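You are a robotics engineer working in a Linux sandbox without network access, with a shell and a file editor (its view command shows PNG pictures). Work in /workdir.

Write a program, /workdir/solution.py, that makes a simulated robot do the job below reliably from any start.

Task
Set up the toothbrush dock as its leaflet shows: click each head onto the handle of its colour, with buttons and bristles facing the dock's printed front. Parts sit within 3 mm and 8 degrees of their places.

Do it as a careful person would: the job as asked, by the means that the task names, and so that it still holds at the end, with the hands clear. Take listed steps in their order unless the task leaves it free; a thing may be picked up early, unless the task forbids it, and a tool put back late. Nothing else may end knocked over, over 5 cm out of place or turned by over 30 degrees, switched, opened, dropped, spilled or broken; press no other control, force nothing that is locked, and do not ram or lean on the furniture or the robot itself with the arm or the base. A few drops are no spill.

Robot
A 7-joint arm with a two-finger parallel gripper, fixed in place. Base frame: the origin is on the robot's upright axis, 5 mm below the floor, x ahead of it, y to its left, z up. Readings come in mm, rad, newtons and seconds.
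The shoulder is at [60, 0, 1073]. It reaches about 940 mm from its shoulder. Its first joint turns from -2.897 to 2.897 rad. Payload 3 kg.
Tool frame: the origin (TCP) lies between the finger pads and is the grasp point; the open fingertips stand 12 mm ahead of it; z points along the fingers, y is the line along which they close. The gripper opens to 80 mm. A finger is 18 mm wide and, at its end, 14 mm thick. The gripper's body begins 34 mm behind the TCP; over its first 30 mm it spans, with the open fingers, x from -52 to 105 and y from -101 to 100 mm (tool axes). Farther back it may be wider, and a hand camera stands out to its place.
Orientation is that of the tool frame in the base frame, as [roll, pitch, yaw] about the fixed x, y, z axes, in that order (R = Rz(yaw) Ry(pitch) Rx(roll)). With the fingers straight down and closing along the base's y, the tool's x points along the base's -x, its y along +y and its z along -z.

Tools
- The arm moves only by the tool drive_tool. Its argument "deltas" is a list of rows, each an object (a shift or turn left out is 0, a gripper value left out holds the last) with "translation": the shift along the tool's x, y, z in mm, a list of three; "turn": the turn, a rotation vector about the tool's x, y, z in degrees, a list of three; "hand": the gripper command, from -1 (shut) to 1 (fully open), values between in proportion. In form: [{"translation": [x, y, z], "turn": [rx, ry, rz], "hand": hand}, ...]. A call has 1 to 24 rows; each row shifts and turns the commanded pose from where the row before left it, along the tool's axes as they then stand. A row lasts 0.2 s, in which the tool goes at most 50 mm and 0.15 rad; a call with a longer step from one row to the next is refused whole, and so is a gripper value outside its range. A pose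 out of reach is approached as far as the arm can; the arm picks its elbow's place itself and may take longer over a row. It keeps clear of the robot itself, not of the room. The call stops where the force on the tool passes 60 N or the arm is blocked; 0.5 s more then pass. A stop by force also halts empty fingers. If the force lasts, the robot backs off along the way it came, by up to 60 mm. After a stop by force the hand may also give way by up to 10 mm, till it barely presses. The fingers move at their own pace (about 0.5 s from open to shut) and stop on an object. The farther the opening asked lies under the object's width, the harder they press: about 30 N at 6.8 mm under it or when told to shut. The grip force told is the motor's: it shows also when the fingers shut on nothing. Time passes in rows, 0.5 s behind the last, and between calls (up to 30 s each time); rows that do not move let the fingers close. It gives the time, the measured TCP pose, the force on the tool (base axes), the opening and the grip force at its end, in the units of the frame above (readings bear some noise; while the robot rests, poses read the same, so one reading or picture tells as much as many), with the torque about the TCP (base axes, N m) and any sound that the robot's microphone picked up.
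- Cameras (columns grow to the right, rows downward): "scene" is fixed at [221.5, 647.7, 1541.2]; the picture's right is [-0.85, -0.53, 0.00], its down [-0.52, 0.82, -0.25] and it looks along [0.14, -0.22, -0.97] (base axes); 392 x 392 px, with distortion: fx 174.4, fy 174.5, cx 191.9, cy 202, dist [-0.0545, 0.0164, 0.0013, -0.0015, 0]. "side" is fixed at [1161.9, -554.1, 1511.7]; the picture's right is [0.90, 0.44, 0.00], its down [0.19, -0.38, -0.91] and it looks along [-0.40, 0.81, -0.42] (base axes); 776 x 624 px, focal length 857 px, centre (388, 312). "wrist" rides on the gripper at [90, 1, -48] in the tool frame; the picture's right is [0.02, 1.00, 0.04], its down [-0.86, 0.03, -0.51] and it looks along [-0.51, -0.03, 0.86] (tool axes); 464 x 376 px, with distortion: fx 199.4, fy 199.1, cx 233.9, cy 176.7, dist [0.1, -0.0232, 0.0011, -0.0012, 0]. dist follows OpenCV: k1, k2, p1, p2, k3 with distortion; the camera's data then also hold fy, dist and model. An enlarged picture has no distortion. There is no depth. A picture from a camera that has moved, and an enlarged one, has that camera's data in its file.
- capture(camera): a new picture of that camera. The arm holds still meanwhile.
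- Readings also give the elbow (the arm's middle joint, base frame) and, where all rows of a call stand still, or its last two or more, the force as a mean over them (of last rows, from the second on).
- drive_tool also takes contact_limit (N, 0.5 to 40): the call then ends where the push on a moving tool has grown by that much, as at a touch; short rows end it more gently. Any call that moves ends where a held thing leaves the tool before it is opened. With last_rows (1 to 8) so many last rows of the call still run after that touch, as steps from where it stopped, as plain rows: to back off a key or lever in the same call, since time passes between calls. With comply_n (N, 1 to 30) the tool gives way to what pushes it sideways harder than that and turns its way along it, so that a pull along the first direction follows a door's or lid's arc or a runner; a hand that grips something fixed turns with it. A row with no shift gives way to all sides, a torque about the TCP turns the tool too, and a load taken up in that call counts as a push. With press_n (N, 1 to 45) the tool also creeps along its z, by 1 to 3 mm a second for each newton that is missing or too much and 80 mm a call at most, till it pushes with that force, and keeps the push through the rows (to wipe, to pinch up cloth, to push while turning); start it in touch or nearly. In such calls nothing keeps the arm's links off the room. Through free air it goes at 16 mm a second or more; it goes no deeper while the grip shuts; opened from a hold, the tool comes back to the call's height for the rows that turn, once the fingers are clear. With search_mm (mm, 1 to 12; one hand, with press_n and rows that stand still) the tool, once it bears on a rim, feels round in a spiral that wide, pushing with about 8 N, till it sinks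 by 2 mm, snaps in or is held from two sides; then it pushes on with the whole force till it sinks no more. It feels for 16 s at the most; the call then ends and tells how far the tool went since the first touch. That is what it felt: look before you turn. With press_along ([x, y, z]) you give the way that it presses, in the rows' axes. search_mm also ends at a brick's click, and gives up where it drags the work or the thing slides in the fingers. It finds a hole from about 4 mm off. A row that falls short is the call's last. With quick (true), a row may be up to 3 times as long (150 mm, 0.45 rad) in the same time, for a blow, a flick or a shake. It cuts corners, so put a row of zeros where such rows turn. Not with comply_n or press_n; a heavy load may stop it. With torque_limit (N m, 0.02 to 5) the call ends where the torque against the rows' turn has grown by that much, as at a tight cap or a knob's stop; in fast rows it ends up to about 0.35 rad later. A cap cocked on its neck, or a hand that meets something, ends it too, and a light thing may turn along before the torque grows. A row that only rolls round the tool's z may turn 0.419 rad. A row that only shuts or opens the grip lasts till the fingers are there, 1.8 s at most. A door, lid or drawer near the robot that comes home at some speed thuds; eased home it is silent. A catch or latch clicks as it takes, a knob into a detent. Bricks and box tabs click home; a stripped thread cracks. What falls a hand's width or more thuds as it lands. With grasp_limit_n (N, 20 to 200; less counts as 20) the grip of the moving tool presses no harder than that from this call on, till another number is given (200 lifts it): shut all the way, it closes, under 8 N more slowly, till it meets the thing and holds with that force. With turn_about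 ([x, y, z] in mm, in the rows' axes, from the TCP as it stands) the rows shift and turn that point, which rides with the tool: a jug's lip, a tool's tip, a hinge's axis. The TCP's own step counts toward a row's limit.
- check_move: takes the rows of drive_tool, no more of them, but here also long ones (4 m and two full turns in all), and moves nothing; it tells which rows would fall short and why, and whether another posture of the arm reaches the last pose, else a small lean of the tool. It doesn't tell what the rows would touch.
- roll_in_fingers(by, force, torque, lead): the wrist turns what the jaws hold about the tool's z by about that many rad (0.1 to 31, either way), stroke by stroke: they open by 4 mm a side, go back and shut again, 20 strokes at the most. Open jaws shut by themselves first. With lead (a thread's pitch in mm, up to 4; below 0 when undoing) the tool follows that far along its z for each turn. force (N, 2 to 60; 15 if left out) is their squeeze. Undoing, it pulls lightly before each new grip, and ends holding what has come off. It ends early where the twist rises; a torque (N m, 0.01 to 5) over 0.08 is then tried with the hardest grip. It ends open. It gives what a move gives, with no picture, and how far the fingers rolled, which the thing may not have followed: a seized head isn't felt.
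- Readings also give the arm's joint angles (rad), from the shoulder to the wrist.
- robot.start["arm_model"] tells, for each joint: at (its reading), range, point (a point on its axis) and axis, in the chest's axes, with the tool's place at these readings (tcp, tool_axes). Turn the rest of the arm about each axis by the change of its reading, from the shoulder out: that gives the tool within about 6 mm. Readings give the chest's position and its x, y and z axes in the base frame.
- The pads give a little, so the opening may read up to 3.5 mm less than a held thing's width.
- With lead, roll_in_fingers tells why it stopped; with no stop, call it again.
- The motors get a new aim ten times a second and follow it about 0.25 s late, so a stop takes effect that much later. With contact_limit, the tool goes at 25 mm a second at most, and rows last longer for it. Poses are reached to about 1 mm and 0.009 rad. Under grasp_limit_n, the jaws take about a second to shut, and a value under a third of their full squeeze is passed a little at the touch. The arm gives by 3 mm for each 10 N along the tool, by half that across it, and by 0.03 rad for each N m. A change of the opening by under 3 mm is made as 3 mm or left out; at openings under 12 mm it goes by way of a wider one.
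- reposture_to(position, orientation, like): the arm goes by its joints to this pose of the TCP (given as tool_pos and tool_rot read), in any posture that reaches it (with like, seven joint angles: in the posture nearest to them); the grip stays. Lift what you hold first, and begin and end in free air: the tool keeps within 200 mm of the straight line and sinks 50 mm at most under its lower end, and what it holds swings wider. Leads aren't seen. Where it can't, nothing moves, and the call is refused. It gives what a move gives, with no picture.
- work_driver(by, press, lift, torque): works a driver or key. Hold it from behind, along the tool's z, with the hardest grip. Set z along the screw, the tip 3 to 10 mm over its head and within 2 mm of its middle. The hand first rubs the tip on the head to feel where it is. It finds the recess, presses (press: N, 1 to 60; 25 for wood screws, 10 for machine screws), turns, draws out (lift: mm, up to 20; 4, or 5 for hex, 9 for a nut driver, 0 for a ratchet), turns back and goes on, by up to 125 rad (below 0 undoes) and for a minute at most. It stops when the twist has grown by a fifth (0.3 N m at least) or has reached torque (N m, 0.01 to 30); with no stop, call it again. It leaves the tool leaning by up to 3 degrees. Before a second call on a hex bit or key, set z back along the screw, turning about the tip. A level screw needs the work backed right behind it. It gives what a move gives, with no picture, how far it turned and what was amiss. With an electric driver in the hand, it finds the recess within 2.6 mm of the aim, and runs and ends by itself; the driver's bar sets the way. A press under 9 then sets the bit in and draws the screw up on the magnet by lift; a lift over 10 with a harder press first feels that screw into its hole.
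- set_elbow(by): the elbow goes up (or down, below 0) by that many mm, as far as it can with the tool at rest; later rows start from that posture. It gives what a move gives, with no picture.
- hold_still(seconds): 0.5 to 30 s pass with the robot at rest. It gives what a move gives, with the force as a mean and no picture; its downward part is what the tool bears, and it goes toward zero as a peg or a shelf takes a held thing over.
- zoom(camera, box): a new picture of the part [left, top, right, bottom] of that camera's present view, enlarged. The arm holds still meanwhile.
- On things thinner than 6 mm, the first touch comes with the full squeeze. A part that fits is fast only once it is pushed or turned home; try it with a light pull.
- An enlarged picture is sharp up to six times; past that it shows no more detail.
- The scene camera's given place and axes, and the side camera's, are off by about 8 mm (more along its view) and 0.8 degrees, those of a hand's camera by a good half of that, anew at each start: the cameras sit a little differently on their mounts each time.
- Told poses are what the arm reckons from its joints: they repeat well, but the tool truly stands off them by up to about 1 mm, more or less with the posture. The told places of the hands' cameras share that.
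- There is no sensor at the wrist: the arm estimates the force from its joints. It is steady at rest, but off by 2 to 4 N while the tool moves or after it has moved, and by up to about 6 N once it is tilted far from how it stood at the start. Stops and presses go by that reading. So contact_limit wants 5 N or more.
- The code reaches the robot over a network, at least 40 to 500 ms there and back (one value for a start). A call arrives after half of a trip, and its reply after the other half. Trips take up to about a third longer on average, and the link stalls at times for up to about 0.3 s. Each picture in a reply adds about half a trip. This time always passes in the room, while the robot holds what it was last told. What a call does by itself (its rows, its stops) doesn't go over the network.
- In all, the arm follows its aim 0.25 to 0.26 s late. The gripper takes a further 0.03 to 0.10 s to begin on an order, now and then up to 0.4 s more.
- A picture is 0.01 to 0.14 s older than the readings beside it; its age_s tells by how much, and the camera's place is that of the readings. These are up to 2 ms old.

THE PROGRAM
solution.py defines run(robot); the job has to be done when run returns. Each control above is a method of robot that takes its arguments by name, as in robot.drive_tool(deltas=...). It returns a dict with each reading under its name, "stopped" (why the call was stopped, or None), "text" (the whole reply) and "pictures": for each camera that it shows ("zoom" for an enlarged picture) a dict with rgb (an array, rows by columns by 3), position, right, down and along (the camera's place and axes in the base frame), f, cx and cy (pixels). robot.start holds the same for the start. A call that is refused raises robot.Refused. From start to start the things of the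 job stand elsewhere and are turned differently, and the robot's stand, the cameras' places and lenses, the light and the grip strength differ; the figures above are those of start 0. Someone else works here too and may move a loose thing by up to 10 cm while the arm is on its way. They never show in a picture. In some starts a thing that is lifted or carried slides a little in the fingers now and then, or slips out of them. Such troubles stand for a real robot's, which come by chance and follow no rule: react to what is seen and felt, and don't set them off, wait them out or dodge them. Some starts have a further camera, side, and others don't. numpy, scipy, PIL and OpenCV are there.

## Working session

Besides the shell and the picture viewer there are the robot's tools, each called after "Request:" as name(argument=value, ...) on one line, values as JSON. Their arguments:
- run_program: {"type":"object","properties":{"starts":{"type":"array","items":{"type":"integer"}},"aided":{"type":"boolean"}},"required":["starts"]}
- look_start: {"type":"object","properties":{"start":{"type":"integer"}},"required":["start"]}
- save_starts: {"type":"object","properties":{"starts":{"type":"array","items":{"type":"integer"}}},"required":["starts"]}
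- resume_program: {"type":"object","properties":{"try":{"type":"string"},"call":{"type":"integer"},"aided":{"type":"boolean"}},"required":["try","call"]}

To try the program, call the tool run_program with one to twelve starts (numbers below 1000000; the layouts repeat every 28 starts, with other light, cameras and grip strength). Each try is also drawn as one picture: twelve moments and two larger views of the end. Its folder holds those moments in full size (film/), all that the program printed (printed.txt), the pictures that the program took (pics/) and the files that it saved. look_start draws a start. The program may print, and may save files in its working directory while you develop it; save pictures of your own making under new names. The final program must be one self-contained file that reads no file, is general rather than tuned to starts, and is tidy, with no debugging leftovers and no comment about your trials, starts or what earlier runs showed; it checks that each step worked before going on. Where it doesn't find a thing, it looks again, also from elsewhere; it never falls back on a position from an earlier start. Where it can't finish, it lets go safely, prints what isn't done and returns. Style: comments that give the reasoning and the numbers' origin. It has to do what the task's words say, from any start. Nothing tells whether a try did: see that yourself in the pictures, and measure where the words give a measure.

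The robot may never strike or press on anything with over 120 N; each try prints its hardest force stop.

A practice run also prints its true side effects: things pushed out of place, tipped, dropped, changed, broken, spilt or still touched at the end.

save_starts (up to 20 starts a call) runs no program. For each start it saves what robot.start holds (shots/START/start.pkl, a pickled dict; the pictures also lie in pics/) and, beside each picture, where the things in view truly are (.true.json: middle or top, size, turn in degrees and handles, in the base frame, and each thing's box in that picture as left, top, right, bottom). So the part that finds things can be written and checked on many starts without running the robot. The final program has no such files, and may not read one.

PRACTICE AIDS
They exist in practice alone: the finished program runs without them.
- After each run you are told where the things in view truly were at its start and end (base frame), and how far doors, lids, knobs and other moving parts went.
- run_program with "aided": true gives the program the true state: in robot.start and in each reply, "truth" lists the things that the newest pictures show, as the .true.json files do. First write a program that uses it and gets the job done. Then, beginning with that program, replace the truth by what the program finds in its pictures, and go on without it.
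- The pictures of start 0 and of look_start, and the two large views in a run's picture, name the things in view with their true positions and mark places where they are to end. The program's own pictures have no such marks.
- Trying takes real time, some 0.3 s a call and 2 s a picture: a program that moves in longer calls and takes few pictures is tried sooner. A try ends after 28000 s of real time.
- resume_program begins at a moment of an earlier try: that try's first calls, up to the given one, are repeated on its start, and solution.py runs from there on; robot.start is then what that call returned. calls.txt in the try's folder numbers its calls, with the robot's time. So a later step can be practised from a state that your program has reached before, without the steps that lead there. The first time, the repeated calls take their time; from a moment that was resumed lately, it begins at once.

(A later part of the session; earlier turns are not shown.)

```bash
cd /workdir && cat src/s10_core.py src/s20_shape.py src/s25_models.py src/s30_view.py
```

```text
import contextlib
import copy
import dataclasses
import functools
import itertools

import cv2
import numpy as np
from scipy.spatial import Delaunay, cKDTree
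from scipy.spatial.transform import Rotation

UP = np.array([0.0, 0.0, 1.0])


# ----------------------------------------------------------------------------
# Poses: 4 x 4 matrices, in mm
# ----------------------------------------------------------------------------

def pose(place=(0, 0, 0), axes=None):
    T = np.eye(4)
    T[:3, 3] = place
    if axes is not None:
        T[:3, :3] = axes
    return T


def turn(axis, degrees):
    return pose(axes=Rotation.from_euler(axis, degrees, degrees=True).as_matrix())


def standing(place, yaw):
    return pose(place) @ turn('z', yaw)


def twist(six):
    """The pose given by a shift and a rotation vector."""
    return pose(six[:3], Rotation.from_rotvec(six[3:6]).as_matrix())


def untwist(T):
    return np.r_[T[:3, 3], Rotation.from_matrix(T[:3, :3]).as_rotvec()]


def inverse(T):
    return pose(-T[:3, :3].T @ T[:3, 3], T[:3, :3].T)


def carry(T, points):
    return np.asarray(points, float) @ T[:3, :3].T + T[:3, 3]


def shifted(T, shift):
    return pose(shift) @ T


def heading(vector):
    return np.degrees(np.arctan2(vector[1], vector[0]))


def wrap(degrees, period=360.0):
    return (degrees + period / 2) % period - period / 2


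def lean(T):
    """Degrees between a pose's z and the upright."""
    return np.degrees(np.arccos(np.clip(T[2, 2], -1, 1)))


def norm(vectors):
    return np.linalg.norm(vectors, axis=-1)


def unit(vectors):
    return vectors / np.maximum(norm(vectors), 1e-9)[..., None]


# ----------------------------------------------------------------------------
# Shapes: skins stretched over rings of points
# ----------------------------------------------------------------------------

def oval(rx, ry, z, count=32):
    angle = np.arange(count) * 2 * np.pi / count
    return np.c_[rx * np.cos(angle), ry * np.sin(angle), np.full(count, float(z))]


def oblong(hx, hy, z, corner=0.0):
    """A rectangle by its half sizes, with corners of the given radius."""
    steps = (0, 30, 60, 90) if corner else (0,)
    return np.array([[sx * (hx - corner) + corner * np.cos(np.radians(90 * k + a)),
                      sy * (hy - corner) + corner * np.sin(np.radians(90 * k + a)), z]
                     for k, (sx, sy) in enumerate(((1, 1), (-1, 1), (-1, -1), (1, -1)))
                     for a in steps])


def lathe(profile, at=(0, 0, 0), count=32):
    """Rings of a round thing from (radius, height) pairs: up the outside, then inward."""
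    return np.array([oval(r, r, z, count) for r, z in profile]) + at


def block(profile, at=(0, 0, 0)):
    return np.array([oblong(*level) for level in profile]) + at


def spread_over(quad, spacing=3.0):
    a, b, c, d = quad
    across, along = (int(max(norm(u), norm(v)) / spacing) + 2 for u, v in ((b - a, c - d), (d - a, c - b)))
    return np.linspace(np.linspace(a, b, across), np.linspace(d, c, across), along).reshape(-1, 3)


def thinned(points, cell):
    return points[np.unique(np.round(points / cell), axis=0, return_index=True)[1]]


class Shape:
    """Skins, each (paint, rings), kept as faces that hide things and as points on edges.

    A paint, one for the skin or one for each ring, tells what an edge has to look like: a plastic's
    colour ends there, or something 'light' does, or 'any' change will do, or it is 'unused'."""

    def __init__(self, *skins, spacing=1.5, creases=False, front=()):
        self.front = np.reshape(front, (-1, 3))    # points on the white mark that tells the front
        quads, marks = [], []
        for paint, rings in skins:
            ahead = np.roll(rings, -1, axis=1)
            normal = unit(np.cross(ahead[1:] - rings[:-1], rings[1:] - ahead[:-1]))
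            quads.append(np.stack([rings[:-1], ahead[:-1], ahead[1:], rings[1:]], 2).reshape(-1, 4, 3))
            # Past an open end there is no face; the end itself is a border of the paint.
            nothing = np.zeros_like(normal[:1])
            below, above = np.r_[nothing, normal], np.r_[normal, nothing]
            outward = below + above
            outward[0], outward[-1] = rings[0] - rings[1], rings[-1] - rings[-2]
            beside = np.roll(normal, 1, axis=1)
            paints = np.repeat(np.full(len(rings), paint, object), rings.shape[1])
            for edges in ((rings, ahead, below, above, outward),
                          (rings[:-1], rings[1:], beside, normal, beside + normal)):
                a, b, one, other, out = (e.reshape(-1, 3) for e in edges)
                count = np.ceil(norm(b - a) / spacing - 0.05).astype(int)
                k = np.repeat(np.arange(len(a)), count)
                share = (np.arange(len(k)) - (np.cumsum(count) - count)[k] + 0.5) / count[k]
                marks.append((a[k] + share[:, None] * (b - a)[k], unit(b - a)[k], one[k], other[k],
                              unit(out)[k], paints[k]))
        self.quads = np.concatenate(quads)
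        self.points, self.along, self.one, self.other, self.outward, self.paint = (
            np.concatenate(column) for column in zip(*marks))
        self.crease = (np.sum(self.one * self.other, 1) < 0.5) & creases
        self.low, self.high = self.points.min(0), self.points.max(0)
        self.cloud = thinned(np.concatenate([self.points, *map(spread_over, self.quads)]), 3)

    def outline(self, eye):
        """Indices of the edge points that show as a contour from eye (own frame)."""
        sight = eye - self.points
        one, other = np.sum(sight * self.one, 1) > 0, np.sum(sight * self.other, 1) > 0
        return np.flatnonzero((one != other) | (one & self.crease))


class Body:
    """A shape at a pose and a scale."""

    def __init__(self, shape, T=None, scale=1.0):
        self.shape, self.T, self.scale = shape, T, scale

    def at(self, points):
        return carry(self.T, np.asarray(points, float) * self.scale)

    def own(self, points):
        return carry(inverse(self.T), points) / self.scale

    def moved(self, T, growth=0.0):
        twin = copy.copy(self)
        twin.T, twin.scale = T, self.scale * (1 + growth)
        return twin

    def cloud(self):
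        return self.at(self.shape.cloud)

    def middle(self):
        return self.at((self.shape.low + self.shape.high) / 2)

    def corners(self):
        return self.at(list(itertools.product(*zip(self.shape.low, self.shape.high))))


# ----------------------------------------------------------------------------
# The product, measured from enlarged pictures for a dock 310 mm long. The whole
# set shares one scale, which is measured anew in each run. Every frame has its
# origin under the thing's middle, z up, and the front toward -y.
# ----------------------------------------------------------------------------

PLATE = 20.0       # the dock's top
TRAY_FLOOR = 4.0   # the tray's floor over the counter


def collar(x, y, inner, outer, top, foot=PLATE):
    return lathe([(outer, foot), (outer, top - 0.6), (outer - 0.6, top), (inner + 0.6, top),
                  (inner, top - 0.6), (inner, foot)], (x, y, 0), 48)


def facing_front(profile, height):
    """Rings of a round thing whose axis points to the front at this height."""
    return carry(pose((0, 0, height)) @ turn('x', 90), lathe(profile, count=24))


DOCK = Shape(
    ('unused', block([(155, 55, 0), (155, 55, PLATE), (0, 0, PLATE)])),
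    ('light', collar(-112, 0, 25.5, 29.5, 28)),
    ('teal', collar(-45, 10, 14.7, 19, 42)),
    ('pink', collar(10, 10, 14.7, 19, 42)),
    ('light', collar(128, -22, 13.7, 17, 34)),
    ('light', block([(23.8, 12.8, PLATE), (23.8, 12.8, 29.2), (23, 12, 30), (20.6, 9.6, 30),
                     (19.8, 8.8, 29.2), (19.8, 8.8, PLATE)], (62, -33, 0))),
    ('light', block([(24.9, 12.9, PLATE), (24.9, 12.9, 26.5), (23.9, 11.9, 28), (0, 0, 28)], (76, 24, 0))),
    *[('any', lathe([(2.35, 28), (2.35, 44), (1.2, 46), (0, 46)], (x, 24, 0), 16)) for x in (64, 88)],
    spacing=3)

# What holds the heads, and the handles and the tube, upright on the tray.
PEG = Shape(('unused', lathe([(2.4, 0), (2.4, 18), (0, 18)], count=8)))
RING = Shape(('unused', collar(0, 0, 14.7, 18, 11, 0)), spacing=3)


def head_shape(paint):
    return Shape(
        (paint, lathe([(0, 0), (6.9, 0), (7, 24), (3.6, 42), (3.2, 55)])),
        (paint, facing_front([(0, -3.5), (5.3, -3.5), (6.5, -2), (6.5, 2.7), (0, 2.7)], 60)),
        ('any', facing_front([(5.4, 2.7), (5.4, 9.3), (0, 9.3)], 60)),
        spacing=1, front=[(x, y, 60 + z) for x, z in ((-4.5, 0), (-3, 3.5), (0, 4.5), (3, 3.5), (4.5, 0))
                          for y in (-5.5, -8)])


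def handle_shape(paint):
    return Shape(
        (paint, lathe([(0, 0), (12.5, 0), (14, 2), (14, 95), (12.5, 108), (9, 121), (8, 122), (0, 122)])),
        ('any', lathe([(2.5, 122), (2.5, 141.5), (1.2, 144), (0, 144)], count=16)),
        ('any', carry(pose((0, 0, 68)) @ turn('x', 90), block([(5, 22, 13), (5, 22, 14.6), (0, 0, 14.6)]))),
        front=[(x, -14.6, z) for x in (-3, 0, 3) for z in (52, 60, 68)])


# The cup's glossy wall mirrors what is round it, so only its rim is sure to look blue.
CUP = Shape((['blue', 'any', 'blue', 'light', 'unused', 'unused'],
             lathe([(0, 0), (23.8, 0), (28.2, 72), (26.2, 72), (22, 4), (0, 4)], count=48)))
FLOSS = Shape(('orange', block([(0.1, 0.1, 0, 0.1), (16, 5, 0, 0.5), (18.2, 7.2, 0.8, 2.2), (19, 8, 3, 3),
                                (19, 8, 41, 3), (18.2, 7.2, 43.2, 2.2), (16, 5, 44, 0.5), (0.1, 0.1, 44, 0.1)])),
              front=list(itertools.product(range(-13, 14, 2), (-8, 8), (26, 30.5))))
TUBE = Shape(('any', np.array([oval(0, 0, 0), oval(13, 13, 0), oval(13.2, 13, 20), oval(13.8, 12, 38.4)])),
             ('green', np.array([oval(13.8, 12, 38.4), oval(16.9, 7.3, 72), oval(19.4, 2.3, 105.3)])),
             ('any', np.array([oval(19.4, 2.3, 105.3), oval(20, 1, 112), oval(0, 0, 112)])))
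COVER = Shape(('any', block([(26.4, 14.4, 79.5), (26.4, 14.4, 0), (27.9, 15.9, 0), (27.9, 15.9, 81.5), (0, 0, 81.5)])),
              creases=True)

# A finger with its pad's face at y = 0, in the tool's axes; a little oversize, since it
# serves to mask what the finger hides.
FINGER = Shape(('unused', np.array([oblong(hx, (y1 - y0) / 2, z) + (0, (y0 + y1) / 2, 0) for hx, y0, y1, z in (
    (12, 7, 27, -34), (12, 7, 27, -22), (12, 15, 27, -21.9), (10.5, 8, 17, -7.1), (10, -0.8, 16, -7),
    (10, -0.8, 16, 13), (0, 8, 8, 13))])), spacing=20)


# ----------------------------------------------------------------------------
# Pictures, and fitting shapes to their edges
# ----------------------------------------------------------------------------

# Hue, hue tolerance (degrees) and least saturation of each plastic. The tolerances
# leave room for a colour cast yet keep neighbouring hues and pale stone apart.
HUES = {'yellow': (47, 14, 0.55), 'orange': (24, 14, 0.58), 'pink': (346, 23, 0.27),
        'teal': (178, 25, 0.38), 'blue': (218, 16, 0.38), 'green': (115, 28, 0.28)}


def tint(rgb, paint):
    """How deeply each pixel (values 0 to 255) has this plastic's hue; 1 at its least saturation."""
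    hsv = cv2.cvtColor(np.float32(rgb), cv2.COLOR_RGB2HSV)
    hue, tolerance, saturation = HUES[paint]
    return (np.clip((tolerance - abs(wrap(hsv[..., 0] - hue))) / 6 + 0.5, 0, 1)
            * np.clip((hsv[..., 2] - 22) / 16, 0, 1) * hsv[..., 1] / saturation)


def sample(image, uv):
    """Pixel values at an array (rows, columns, 2) of places."""
    uv = np.float32(uv)
    return np.concatenate([cv2.remap(image, uv[k:k + 30000], None, cv2.INTER_LINEAR,
                                     borderMode=cv2.BORDER_REPLICATE)
                           for k in range(0, len(uv), 30000)])  # remap's limit on rows


class View:
    """An enlarged (hence undistorted) picture with its camera."""

    def __init__(self, picture, mount=np.eye(4), fingers=()):
        self.rgb = cv2.GaussianBlur(np.float32(picture['rgb']), (0, 0), 0.8)
        self.size = np.array(self.rgb.shape[1::-1])
        self.white = np.percentile(self.rgb.max(2), 97)
        self.f = picture['f']
        self.centre = np.array([picture['cx'], picture['cy']]) - 0.5  # told from the pixels' corner
        self.matrix = np.array([[self.f, 0, self.centre[0]], [0, self.f, self.centre[1]], [0, 0, 1]])
        self.told = pose(picture['position'],
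                         np.c_[picture['right'], picture['down'], picture['along']])
        self.T = self.told @ mount
        self.fingers = list(fingers)
        self.masks = {}
        self.benefit = 0.0    # the worth of an edge that lacks the colour it should have

    @property
    def eye(self):
        return self.T[:3, 3]

    def project(self, points, T=None):
        local = carry(inverse(self.T if T is None else T), points)
        depth = np.maximum(local[..., 2], 1.0)
        return local[..., :2] / depth[..., None] * self.f + self.centre, depth

    def ray(self, uv):
        flat = (np.asarray(uv, float) - self.centre) / self.f
        return unit(np.concatenate([flat, np.ones_like(flat[..., :1])], -1) @ self.T[:3, :3].T)

    def on_level(self, uv, z):
        ray = self.ray(uv)
        return self.eye + ray * ((z - self.eye[2]) / ray[..., 2:])

    def inside(self, uv, border=2):
        return np.all((uv >= border) & (uv <= self.size - 1 - border), -1)

    def mask(self, paint):
        if paint not in self.masks:
            self.masks[paint] = np.clip(4 * tint(self.rgb, paint) - 3.5, 0, 1)
        return self.masks[paint]

    def shows(self, points, bodies, slack=1.0):
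        """Which points are in the picture and not over `slack` mm behind a body or finger."""
        uv, depth = self.project(points)
        seen = self.inside(uv) & (depth > 1)
        for body in [*bodies, *self.fingers]:
            box = self.project(body.corners())[0]
            near = np.flatnonzero(seen & np.all((uv >= box.min(0) - 1) & (uv <= box.max(0) + 1), 1))
            if not len(near):
                continue
            quad, far = self.project(body.at(body.shape.quads))
            one, other = quad[:, 2] - quad[:, 0], quad[:, 3] - quad[:, 1]
            facing = (one[:, 0] * other[:, 1] < one[:, 1] * other[:, 0]) & (far.min(1) > 1)
            quad, far = quad[facing], far[facing]
            low, high, (u, v) = quad.min(1), quad.max(1), uv[near].T[..., None]
            i, j = np.nonzero((u >= low[:, 0]) & (u <= high[:, 0]) & (v >= low[:, 1]) & (v <= high[:, 1]))
            for triangle in ([0, 1, 2], [0, 2, 3]):
                spokes = quad[j][:, triangle] - uv[near[i], None]
                a, b = np.roll(spokes, -1, 1), np.roll(spokes, -2, 1)
                share = a[..., 1] * b[..., 0] - a[..., 0] * b[..., 1]
                hit = share.sum(1) / np.maximum((share / far[j][:, triangle]).sum(1), 1e-12)
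                covers = np.all(share >= 0, 1) & (share.sum(1) > 1e-6) & (hit < depth[near[i]] - slack)
                seen[near[i[covers]]] = False
        return seen


class Edges:
    """A body's contour points in a view, each with the picture's edge found across it."""

    def __init__(self, view, body, others, reach):
        shape = body.shape
        k = shape.outline(body.own(view.eye))
        k = k[shape.paint[k] != 'unused']
        k = k[view.shows(body.at(shape.points[k]), [body, *others])]
        uv, depth = view.project(body.at(shape.points[k]))
        along = view.project(body.at(shape.points[k] + 0.1 * shape.along[k]))[0] - uv
        out = view.project(body.at(shape.points[k] + 0.1 * shape.outward[k]))[0] - uv
        # An edge that points at the camera crowds its points: weigh them by the length shown.
        shown = np.minimum(norm(along) * depth / view.f / 0.1, 1)
        along = unit(along)
        across = along[:, ::-1] * [1, -1]
        across *= np.where(np.sum(across * out, 1) < 0, -1, 1)[:, None]
        offset, trust = np.zeros((2, len(k)))
        if len(k):
            half = int(np.clip(reach * view.f / np.median(depth), 2, 70))
            offset, trust = self.search(view, uv, along, across, half, shape.paint[k])
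        self.view, self.index, self.across, self.shown = view, k, across, shown
        self.found = uv + offset[:, None] * across
        self.weight = trust * shown * view.inside(self.found)
        self.mm = depth / view.f

    @staticmethod
    def search(view, uv, along, across, half, paints):
        """The sub-pixel offset of the best edge on each line, and how far to trust it."""
        steps = np.arange(-half - 4, half + 5)
        line = uv[:, None] + steps[None, :, None] * across[:, None]
        rgb = np.mean([sample(view.rgb, line + side * along[:, None]) for side in (-1.5, 0, 1.5)], 0)
        change = np.gradient(rgb, axis=1)
        slope = norm(change)
        gate = np.ones_like(slope)
        for paint in set(paints):
            rows = paints == paint
            if paint in HUES:    # the colour has to end there, though glancing light pales it first
                share = tint(rgb[rows], paint)
                inner = np.maximum(np.roll(share, 2, 1), np.roll(share, 4, 1))
                outer = np.minimum(np.roll(share, -2, 1), np.roll(share, -4, 1))
                gate[rows] = np.clip(2.5 * (1 - outer / (inner + 1e-6)), 0, 1) * np.clip(4 * inner - 2, 0, 1)
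            elif paint == 'light':    # white on the dark plate
                gate[rows] = change[rows].sum(2) < 0
        peak = (slope >= np.roll(slope, 1, 1)) & (slope > np.roll(slope, -1, 1)) & (abs(steps) <= half)
        strength = np.maximum(gate, view.benefit) * peak * slope / (slope + 6)    # grain makes slopes of 1 to 2
        best = np.argmax(strength * (1 - 0.4 * (steps / half) ** 2), 1).clip(1, len(steps) - 2)
        rows = np.arange(len(uv))
        a, b, c = (slope[rows, best + d] for d in (-1, 0, 1))
        fine = np.clip(0.5 * (c - a) / np.maximum(2 * b - a - c, 1e-6), -0.5, 0.5)
        return steps[best] + fine, np.clip(2 * strength[rows, best] - 0.3, 0, 1)

    def misses(self, body, camera=None):
        """By how many mm each contour point misses its edge."""
        uv = self.view.project(body.at(body.shape.points[self.index]), camera)[0]
        return np.sum((uv - self.found) * self.across, 1) * self.mm


def solve(misses, weight, x, spread, tolerance, rounds=4):
    """Robust least squares; each x is expected to lie within its spread of zero."""
    for _ in range(rounds):
        miss = misses(x)
        slope = np.array([(misses(x + step) - miss) / 1e-3 for step in np.diag(spread) * 1e-3]).T
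        # Neighbouring points share their errors, so about ten of them count as one.
        w = weight / (1 + (miss / tolerance) ** 2) ** 2 / tolerance ** 2 / 10
        normal = slope.T @ (w[:, None] * slope) + np.eye(len(x))
        x = x - spread * np.linalg.solve(normal, slope.T @ (w * miss) + x / spread)
    return x


def fit(body, views, others, spread, reaches=(4, 2, 1, 0.7), frame=None):
    """The body moved onto the edges of the views.

    spread: how far it may be off in shift (3, mm), turn (3, rad) and relative scale,
    along the axes of `frame` (by default level axes through its foot)."""
    frame = pose(body.T[:3, 3]) if frame is None else frame
    spread = np.array(spread, float)
    free = np.flatnonzero(spread)

    def trial(x):
        full = np.zeros(7)
        full[free] = x
        return body.moved(frame @ twist(full) @ inverse(frame) @ body.T, full[6])

    def misses(x):
        moved = trial(x)
        return np.concatenate([e.misses(moved) for e in edges])

    x = np.zeros(len(free))
    for reach in reaches if views else ():
        edges = [Edges(view, trial(x), others, reach) for view in views]
        x = solve(misses, np.concatenate([e.weight for e in edges]), x, spread[free], 0.7 * reach)
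    return trial(x)


def tally(body, views, others, within, counted=None):
    """How many of a body's contour points have an edge of the right kind close by, and how many show."""
    met = total = 0.0
    for view in views:
        edges = Edges(view, body, others, 1.5 * within)
        shown = edges.shown if counted is None else edges.shown * counted[edges.index]
        close = abs(edges.misses(body)) < np.maximum(within, 1.2 * edges.mm)
        met += np.sum(np.minimum(2 * edges.weight, shown) * close)
        total += np.sum(shown)
    return met, total


def agreement(body, views, others, within=0.8):
    met, total = tally(body, views, others, within)
    return met / (total + 8)    # a handful of points proves nothing
```

```bash
cd /workdir && cat src/s35_find.py src/s37_depth.py src/s40_arm.py src/s45_eye.py
```

```text
# ----------------------------------------------------------------------------
# Finding things in pictures
# ----------------------------------------------------------------------------

SEEN = 0.55    # least agreement of a thing that is there; chance edges give up to about 0.5
SURE = 0.75    # with this much, there is no need to look for a better match


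def blobs(view, paint, least=12):
    """Middles and areas of the patches of one colour, largest first."""
    _, _, stats, middles = cv2.connectedComponentsWithStats(np.uint8(view.mask(paint) > 0.5))
    areas = stats[:, cv2.CC_STAT_AREA]
    return [(middles[k], areas[k]) for k in 1 + np.argsort(-areas[1:])[:12] if areas[k] >= least]


def find_dock(view, scale=1.0):
    """(agreement, dock) from one view, by the pair of coloured sockets.

    One view cannot tell size from distance, so the dock's scale has to be given."""
    best = (0.0, None)
    for (pink, a), (teal, b) in itertools.product(blobs(view, 'pink'), blobs(view, 'teal')):
        rays = view.ray([pink, teal])
        gap = norm(pink - teal) / np.sqrt(max(a, b))    # 55 mm apart, about 35 mm across
        if not (0.3 < a / b < 3.3 and 0.6 < gap < 3 and rays[:, 2].max() < -0.1):
            continue
        rays /= -rays[:, 2:]
        pink_at, teal_at = view.eye + rays * 55 * scale / norm(rays[0] - rays[1])
        dock = Body(DOCK, standing(pink_at, heading(pink_at - teal_at)) @ pose(np.multiply((-10, -10, -34), scale)), scale)
        dock = fit(dock, [view], [], (20, 20, 30, 0, 0, 0.1, 0), (8, 5, 3, 2))
        best = max(best, (agreement(dock, [view], []), dock), key=lambda found: found[0])
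    return best


def calibrate(views, dock):
    """The hand camera's true seat, and the dock, such that all views agree on the dock.

    The told seat is some 5 mm and half a degree off, far more than the seats' play."""
    def trial(x):
        return twist(x[:6]), Body(DOCK, dock.T @ twist(x[6:12]), dock.scale * (1 + x[12]))

    def misses(x):
        mount, body = trial(x)
        return np.concatenate([e.misses(body, e.view.told @ mount) for e in edges])

    edges = []
    for view in views:    # each view finds its edges by a fit of its own
        alone = fit(dock, [view], [], (10, 10, 10, 0.02, 0.02, 0.05, 0), (9, 7, 5, 3, 2, 1))
        if agreement(alone, [view], []) < 0.6:
            alone = fit(find_dock(view, dock.scale)[1] or alone, [view], [], (5, 5, 5, 0.02, 0.02, 0.02, 0))
        if agreement(alone, [view], []) > 0.6:
            edges.append(Edges(view, alone, [], 0.8))
    if len(edges) < 4:
        raise Trouble('the dock shows in too few views to calibrate the hand camera')
    x = np.zeros(13)
    spread = np.array([5, 5, 6, 0.01, 0.01, 0.01, 20, 20, 20, 0.001, 0.001, 0.1, 0.1])
    for tolerance in (10, 3, 1):
        x = solve(misses, np.concatenate([e.weight for e in edges]), x, spread, tolerance)
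    return trial(x)


def relief(views, nearest=130, farthest=900):
    """Points in space for the edges and print of the first view, by matching the others to it.

    The views are sidesteps in several directions, so repeated print cannot match falsely
    in all of them. Plain surfaces give no points, but their borders do."""
    first, size = views[0], tuple(map(int, views[0].size))
    details = [view.rgb - cv2.GaussianBlur(view.rgb, (0, 0), 3) for view in views]
    baseline = max(norm(view.eye - first.eye) for view in views)
    nearness = np.arange(1 / farthest, 1 / nearest, 1 / (first.f * baseline))    # a pixel a step
    cost = np.zeros((len(nearness), size[1], size[0]), np.float32)
    for view, detail in zip(views[1:], details[1:]):
        T = inverse(view.T) @ first.T
        for layer, near in zip(cost, nearness):
            H = view.matrix @ (T[:3, :3] + near * np.outer(T[:3, 3], UP)) @ np.linalg.inv(first.matrix)
            warped = cv2.warpPerspective(detail, H, size, flags=cv2.INTER_LINEAR | cv2.WARP_INVERSE_MAP)
            layer += cv2.blur(cv2.transform(cv2.absdiff(warped, details[0]), np.ones((1, 3))), (5, 5))
    best, least = cost.argmin(0), cost.min(0)
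    cost[abs(np.arange(len(cost), dtype=np.int16)[:, None, None] - np.int16(best)) <= 4] = np.inf
    sure = (least < 0.7 * cost.min(0)) & (best > 0) & (best < len(cost) - 1)
    steps = cv2.filterSpeckles(np.int16(np.where(sure, best, -9)), -9, 40, 1)[0]
    v, u = np.nonzero(steps > 0)
    points = carry(first.T, np.c_[(np.c_[u, v] - first.centre) / first.f, np.ones(len(u))]
                   / nearness[steps[v, u], None])
    shared = sum(view.shows(points, []).astype(int) for view in views[1:]) >= len(views) - 2
    return points[shared], first.rgb[v[shared], u[shared]]


def apart(points, bodies, distance):
    """Which points lie at least this far from all the bodies."""
    cloud = np.concatenate([np.zeros((0, 3)), *(body.cloud() for body in bodies)])
    return cKDTree(cloud).query(points, distance_upper_bound=distance)[0] > distance


def crowds(points, radius, count):
    """The places, seen from above, where most points lie within about this radius."""
    points, places = thinned(points, 3), []
    while len(points) > 8 and len(places) < count:
        tree = cKDTree(points[:, :2])
        place = points[np.argmax(tree.query_ball_point(points[:, :2], radius, return_length=True)), :2]
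        for _ in range(3):
            near = norm(points[:, :2] - place) <= 1.3 * radius
            place = points[near, :2].mean(0)
        places.append(place)
        points = points[~near]
    return places


def whiteness(part, views, others):
    """From 0 to 1: how white the views are where the part's front would show its white mark."""
    marks = part.at(part.shape.front)
    values = [0.1] * max(len(marks), 1)    # a hidden front is likelier than one of plain plastic
    for view in views:
        uv = view.project(marks[view.shows(marks, [part, *others], 2)])[0]
        if len(uv):
            rgb = sample(view.rgb, uv[None])
            values.extend((np.minimum(rgb.min(2) / view.white, 1) * np.maximum(1 - tint(rgb, part.paint), 0))[0])
    return np.mean(values)


def likeness(part, views, others, within=0.8):
    return agreement(part, views, others, within) * (0.9 + whiteness(part, views, others))


def best_fit(trials, views, others, spread, reach, frame=None, score=likeness, count=4):
    """(score, body) of the best fit that begins at one of the likeliest trials."""
    trials = sorted(trials, key=lambda trial: -score(trial, views, others, reach / 2))
    reaches = np.geomspace(reach, 0.7, 3 + int(reach / 3))
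    fits = [fit(trial, views, others, spread, reaches, frame) for trial in trials[:count]]
    return max(((score(trial, views, others), trial) for trial in fits), key=lambda found: found[0])


def spun(part):
    """The part in all its turns about its own axis."""
    return [part.moved(part.T @ turn('z', yaw)) for yaw in range(0, part.period, 15)]


def find_near(part, views, others):
    """(likeness, part) for an upright part that stands within about 15 mm, turned any way."""
    if part.period != 180:    # a round thing can be centred before its turn is known
        trials = spun(fit(part, views, others, (8, 8, 2, 0, 0, 0, 0), (12, 8, 5)))
    else:
        shifts = itertools.product(range(-12, 13, 6), repeat=2)
        trials = [trial for shift in shifts for trial in spun(part.moved(shifted(part.T, (*shift, 0))))]
        trials = sorted(trials, key=lambda trial: -agreement(trial, views[:1], others, 3))[:40]
    return best_fit(trials, views, others, (5, 5, 2, 0, 0, 0.2, 0), 5)


def find_standing(part, cloud, views, others, dock):
    """(likeness, part) for the upright place that suits the part best."""
    points, colours = cloud
    radius, _, height = part.shape.high * part.scale
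    rise = (points[:, 2] - dock.T[2, 3]) / height
    if part.paint:
        points = points[(tint(colours[None], part.paint)[0] > 1) & (rise > 0.25) & (rise < 1.5)]
    else:    # the clear cover has no colour, but the edges of its top show
        points = points[(rise > 0.85) & (rise < 1.4)]
    best = (0.0, None) if part.T is None else best_fit(spun(part), views, others, (3, 3, 2, 0, 0, 0.2, 0), 4)
    for place in crowds(points[apart(points, others, 8)], radius, 3 if part.paint else 6):
        if best[0] > SURE:
            break
        x, y, _ = dock.own((*place, 0))
        foot = dock.at((x, y, PLATE if np.all(np.abs((x, y)) < DOCK.high[:2]) else TRAY_FLOOR))
        best = max(best, find_near(part.moved(pose(foot)), views, others), key=lambda found: found[0])
    return best


def find_fallen(part, cloud, views, others, dock):
    """(likeness, part) for the pose, lying or leaning, that suits the part best."""
    points, colours = cloud
    rise = points[:, 2] - dock.T[2, 3]
    if part.paint:
        points = points[(tint(colours[None], part.paint)[0] > 1) & (rise > -8) & (rise < 130)]
    else:
        points = points[(rise > 24) & (rise < 100)]
    heights = part.shape.points[part.shape.paint == (part.paint or 'any'), 2] * part.scale
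    centre = pose(UP * (heights.min() + heights.max()) / 2)
    points, loose = points[apart(points, others, 4)], (6, 6, 6, 0.2, 0.2, 0.2, 0)
    best = (0.0, None)
    for place in crowds(points, np.ptp(heights) / 2, 3 if part.paint else 6):
        crowd = points[norm(points[:, :2] - place) < 0.65 * np.ptp(heights)]
        middle = np.percentile(crowd, (5, 95), axis=0).mean(0)
        trials = [part.moved(pose(middle) @ turn('zyz', angles) @ inverse(centre)) for angles in
                  itertools.product((0, 90) if part.period == 180 else [0], (0, 25, 50, 70, 90, 110), range(0, 360, 15))]
        found = best_fit(trials, views, others, loose, 10, pose(middle), agreement, 8)[1]
        # The outline says little about its roll, and about which end of a box is the top.
        trials = [trial for flip in range(0, 360, 90) for trial in
                  spun(found.moved(found.T @ centre @ turn('y', flip) @ inverse(centre)))]
        best = max(best, best_fit(trials, views, others, loose, 5, pose(middle), count=6), key=lambda found: found[0])
        if best[0] > SURE + 0.1:
            break
    return best


def grip_score(part, views, others, within=0.8):
    """Agreement, with a say for the few edges across either end: only they tell slide and swing."""
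    shape, score = part.shape, agreement(part, views, others, within)
    top = shape.points[:, 2] > 0.7 * shape.high[2]
    for end in (top, ~top):
        met, total = tally(part, views, others, within, end & (abs(shape.along[:, 2]) < 0.7))
        score += 0.5 * (met - 0.6 * total) / (total + 8)    # an end that is hidden says nothing
    return score


def find_held(part, view, others, tool, slides, wobbly):
    """The part as it sits in the fingers, from where it is expected.

    One view hardly tells a slide from a swing round the pads. A part that hangs under them
    has no cause to swing, so a swing has to fit the picture much better to be believed."""
    pads = standing(carry(tool, PADS), heading(tool[:3, 1]) - 90)
    view = copy.copy(view)
    view.benefit = 0 if wobbly else 0.45    # broad sides, seen at a glancing angle, mirror what is behind
    best = (-1.0, part)
    for swings, drops, reach, gain, enough in (([0], [0], 1, 0, 1.25), ([0], [0], 3, 0, 1.1), ([0], slides, 3, 0.12, 0.7),
                                               (range(-24, 25, 4), slides, 3, 0.35, 0)):
        free = wobbly or len(swings) > 1
        spread = (0.7, 0.7, 1.2 if len(slides) > 1 else 0.4, 0.05 * free, 0.06 * free, 0.02, 0)
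        trials = [part.moved(pads @ turn('xy', angles) @ pose(-drop * UP) @ inverse(pads) @ part.T)
                  for *angles, drop in itertools.product((-2.5, 0, 2.5) if free else [0], swings, drops)]
        score, found = best_fit(trials, [view], others, spread, reach, pads, grip_score)
        best = max(best, (score - gain, found), key=lambda found: found[0])
        if best[0] > enough:
            break
    return best[1]


# ----------------------------------------------------------------------------
# The arm
# ----------------------------------------------------------------------------

class Trouble(Exception):
    """A step did not work out; the message says how."""


def hand_pose(place, yaw, tilt=0.0):
    """Fingers down and the camera looking along `yaw`; tilt swings the fingers that way."""
    return standing(place, yaw) @ turn('y', 180 - tilt)


def straight(A, B, step=25.0):
    """Poses from A (left out) to B, at most `step` mm and 0.14 rad apart."""
    change = untwist(inverse(A) @ B)
    count = int(max(norm(change[:3]) / step, norm(change[3:]) / 0.14)) + 1
    return [A @ twist(change * share) for share in np.linspace(0, 1, count + 1)[1:]]


class Arm:
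    """Moves by absolute poses, and a model of what the arm can reach."""

    def __init__(self, robot):
        self.robot, self.reply = robot, robot.start
        self.aim = self.T    # rows add to the commanded pose, which differs a little from the told one
        self.held = self.grip = None    # the part in the fingers, and how they hold it
        self.load = []    # boxes round that part, in the tool's axes
        model = robot.start['arm_model']
        joints, axes = np.array(model['point']), np.array(model['axis'])
        self.shoulder = robot.start['chest position'] + joints[0]
        self.upper, self.fore = norm(joints[3] - joints[1]), norm(joints[4] - joints[3])
        self.crank = np.arccos(unit(joints[4] - joints[3]) @ axes[4])
        hand = model['tcp'] - joints[5]
        self.hand_length = hand @ axes[6]
        self.hand_offset = norm(hand - self.hand_length * axes[6])
        self.roll_range = np.degrees(model['range'][6])

    @property
    def T(self):
        return pose(self.reply['tool_pos'], Rotation.from_euler('xyz', self.reply['tool_rot']).as_matrix())

    @property
    def width(self):
        return self.reply['width']

    @property
    def force(self):
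        return np.array(self.reply.get('mean force', self.reply['force']))

    def heard(self, *sounds):
        return any(sound in line for line in self.reply['text'].splitlines() if 'heard' in line for sound in sounds)

    def hold(self, T):
        """Notes the hand's pose in the held part's frame, and the room that the part takes up."""
        part = self.held
        self.grip.T, part.T = T, self.T @ inverse(T)
        cloud = carry(inverse(T), part.shape.cloud[np.argsort(part.shape.cloud[:, 2])] * part.scale)
        self.load = [(piece.min(0), piece.max(0)) for piece in np.array_split(cloud, 4)]

    def forget_part(self):
        self.held, self.grip, self.load = None, None, []

    def bearing(self, place):
        return heading(place - self.shoulder)

    def wrist(self, T):
        """With the elbow up: the wrist's centre, the forearm's axis, and the way from there to the hand."""
        z = T[:3, 2]
        root = T[:3, 3] - self.hand_length * z
        forearm = unit((root - self.shoulder) * [1, 1, 0])
        for _ in range(4):
            aside = unit(forearm - (forearm @ z) * z)
            centre = root - self.hand_offset * aside
            span = centre - self.shoulder
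            length = norm(span)
            corner = (self.fore ** 2 + length ** 2 - self.upper ** 2) / (2 * self.fore * length)
            rise = np.arcsin(span[2] / length) - np.arccos(np.clip(corner, -1, 1)) - self.crank
            forearm = unit(span * [1, 1, 0]) * np.cos(rise) + UP * np.sin(rise)
        return centre, forearm, aside

    def roll(self, T):
        """The last joint's angle in degrees."""
        aside, middle = self.wrist(T)[2], self.roll_range.mean()
        return middle + wrap(np.degrees(np.arctan2(aside @ T[:3, 1], -aside @ T[:3, 0])) - middle)

    def slack(self, T):
        """By how many mm the arm could stretch farther."""
        return self.upper + self.fore - 4 - norm(self.wrist(T)[0] - self.shoulder)

    def spare(self, T):
        """Room to the nearest limit of stretch (mm) or of a wrist joint (degrees); under 0: none."""
        centre, forearm, _ = self.wrist(T)
        z, level = T[:3, 2], unit(np.cross(UP, forearm))
        return min(self.slack(T),
                   # Nearer, the arm folds up and the elbow swings out behind.
                   (centre - self.shoulder) @ unit((T[:3, 3] - self.shoulder) * [1, 1, 0]) - 240,
                   np.degrees(np.arccos(forearm @ z)) - 15,    # a straight wrist is singular
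                   140 - abs(heading([z @ np.cross(level, forearm), z @ level])),    # the forearm's twist
                   np.ptp(self.roll_range) / 2 - 10 - abs(self.roll(T) - self.roll_range.mean()))

    def between(self, A, B):
        """Poses from A (left out) to B, along which the last joint turns evenly, so within its range.

        If the wrist would straighten on the way, the hand comes upright in the middle."""
        ends = []
        for T in (A, B):
            axis = np.cross(-UP, T[:3, 2])
            ends.append(np.r_[T[:3, 3], unit(axis) * np.arctan2(norm(axis), -T[2, 2]), self.roll(T)])
        change = ends[1] - ends[0]
        count = int(max(norm(change[:3]) / 20, (norm(change[3:6]) + abs(np.radians(change[6]))) / 0.1)) + 1
        for righting in (0, 1):
            poses = []
            for share in np.linspace(0, 1, count + 1)[1:]:
                state = ends[0] + share * change
                state[3:6] *= 1 - righting * np.sin(np.pi * share)
                T = twist(state[:6]) @ hand_pose((0, 0, 0), 0)
                poses.append(T @ turn('z', state[6] - self.roll(T)))
            if all(self.wrist(T)[1] @ T[:3, 2] < np.cos(np.radians(15)) for T in poses):
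                break
        return poses

    def drive(self, poses, **options):
        """One row for each pose, or more if the step is too long. Tells whether all of them ran."""
        rows = []
        for goal in poses:
            for T in straight(self.aim, goal, 45):
                step = untwist(inverse(self.aim) @ T)
                rows.append({'translation': step[:3].tolist(), 'turn': np.degrees(step[3:]).tolist()})
                self.aim = T
        for first in range(0, len(rows), 24):
            self.reply = self.robot.drive_tool(deltas=rows[first:first + 24], **options)
            if self.held:
                self.hold(self.grip.T)
            if self.reply['stopped'] or 'out of reach' in self.reply['text']:
                self.aim = self.T
                return False
        return True

    def follow(self, poses, **options):
        if not self.drive(poses, **options):
            raise Trouble(f"a move ended early ({self.reply['stopped'] or 'out of reach'})")

    def move(self, goal):
        return self.drive(self.between(self.aim, goal))

    def go(self, goal, step=25.0, **options):
        self.follow(straight(self.aim, goal, step), **options)

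    def ease(self, goal, stages=4, **options):
        """A short move through free air, in stages that even out the reckoning of the aim.

        The joints come to rest up to 0.7 mm off at the tool, anew each time, so each stage's
        miss counts only by its share of the mean."""
        for k in range(stages):
            self.aim = self.aim @ twist(untwist(inverse(self.aim) @ self.T) / (k + 1))
            self.go(shifted(goal, UP * 1.3 * (stages - 1 - k)), step=10, **options)

    def wound_up(self):
        """Whether the first joint points far away from the hand.

        While the upper arm stands upright, the first and third joints can drift against each
        other without moving the hand. Later the first one then runs into its end."""
        return abs(np.degrees(self.reply['joint angles'][0]) - self.bearing(self.T[:3, 3])) > 75

    def unwind(self):
        """Brings the arm into the upright plane through the hand, which has to be in free air."""
        like = np.multiply(self.robot.start['joint angles'], [0, 1, 0, 1, 0, 1, 0])
        like[0] = np.radians(self.bearing(self.T[:3, 3]))
        with contextlib.suppress(self.robot.Refused):    # the posture that it has may still do
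            self.reply = self.robot.reposture_to(position=list(self.reply['tool_pos']),
                                                 orientation=list(self.reply['tool_rot']), like=like.tolist())
            self.aim = self.T
        note('unwind', like, np.array(self.reply['joint angles']), self.reply['text'][-200:].replace('\n', '|'))  #D

    def jaws(self, opening, **options):
        hand = float(np.clip(opening / 40 - 1, -1, 1))
        self.reply = self.robot.drive_tool(deltas=[{'hand': hand}, {}, {}], **options)


class Eye:
    """The hand camera."""

    def __init__(self, arm):
        self.arm, self.lens = arm, arm.robot.start['pictures']['wrist']
        self.seat = inverse(arm.T) @ View(self.lens).told
        self.size = np.array(self.lens['rgb'].shape[1::-1])
        self.mount = np.eye(4)    # from the told seat to the true one

    def view(self, points=None, border=4):
        """An enlarged picture round these points, or the whole field without distortion."""
        arm, low, high = self.arm, np.zeros(2), self.size
        if points is not None:
            local = carry(inverse(arm.T @ self.seat @ self.mount), points)
            flat = np.clip(local[:, :2] / np.maximum(local[:, 2:], 1), -1.4, 1.4)
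            bend = 1 + self.lens['dist'][0] * norm(flat) ** 2 + self.lens['dist'][1] * norm(flat) ** 4
            uv = flat * bend[:, None] * self.lens['f'] + [self.lens['cx'], self.lens['cy']]
            # Past six times there is no more detail.
            half = self.size / 2 * np.clip(np.max((np.ptp(uv, axis=0) + 2 * border) / self.size), 1 / 6, 1)
            middle = np.clip((uv.min(0) + uv.max(0)) / 2, half, self.size - half)
            low, high = np.maximum(middle - half, 0), np.minimum(middle + half, self.size)
        reply = arm.robot.zoom(camera='wrist', box=np.r_[low, high].tolist())
        fingers = [Body(FINGER, arm.T @ turn('z', side) @ pose((0, arm.width / 2, 0))) for side in (0, 180)]
        return View(reply['pictures']['zoom'], self.mount, fingers)

    def round_about(self, place, radius):
        """A picture that reaches this many mm to either side of a place."""
        return self.view(place + np.outer((-radius, radius), self.arm.T[:3, 1]))

    def stance(self, place, yaw, slant, distance, room, steps=()):
        """A hand pose that sees `place` along `yaw`, about `slant` degrees off the upright.

        Where that is out of reach or not free, the hand leans, backs away or lets the place
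        move off the picture's middle, as little as will do. None if nothing does. The
        same has to hold for each of the steps aside from that pose."""
        out = turn('z', self.arm.bearing(place))
        changes = itertools.product(range(-25, 45, 5), range(0, 20, 5), range(0, 200, 40))
        for outward, off, back in sorted(changes, key=lambda c: abs(c[0]) + c[1] + c[2] / 8):
            T = out @ turn('y', -outward) @ inverse(out) @ hand_pose((0, 0, 0), yaw, slant - 25)
            sight = (T @ turn('y', -25 - off))[:3, 2]    # the fingers show at 56 degrees
            T[:3, 3] = place - sight * (distance + back) - T[:3, :3] @ self.seat[:3, 3]
            poses = [T, *(T @ pose(step) for step in steps)]
            if min(map(self.arm.spare, poses)) > 3 and all(room.clearance(P, self.arm.width, self.arm.load) > 20 for P in poses):
                return T
        return None
```

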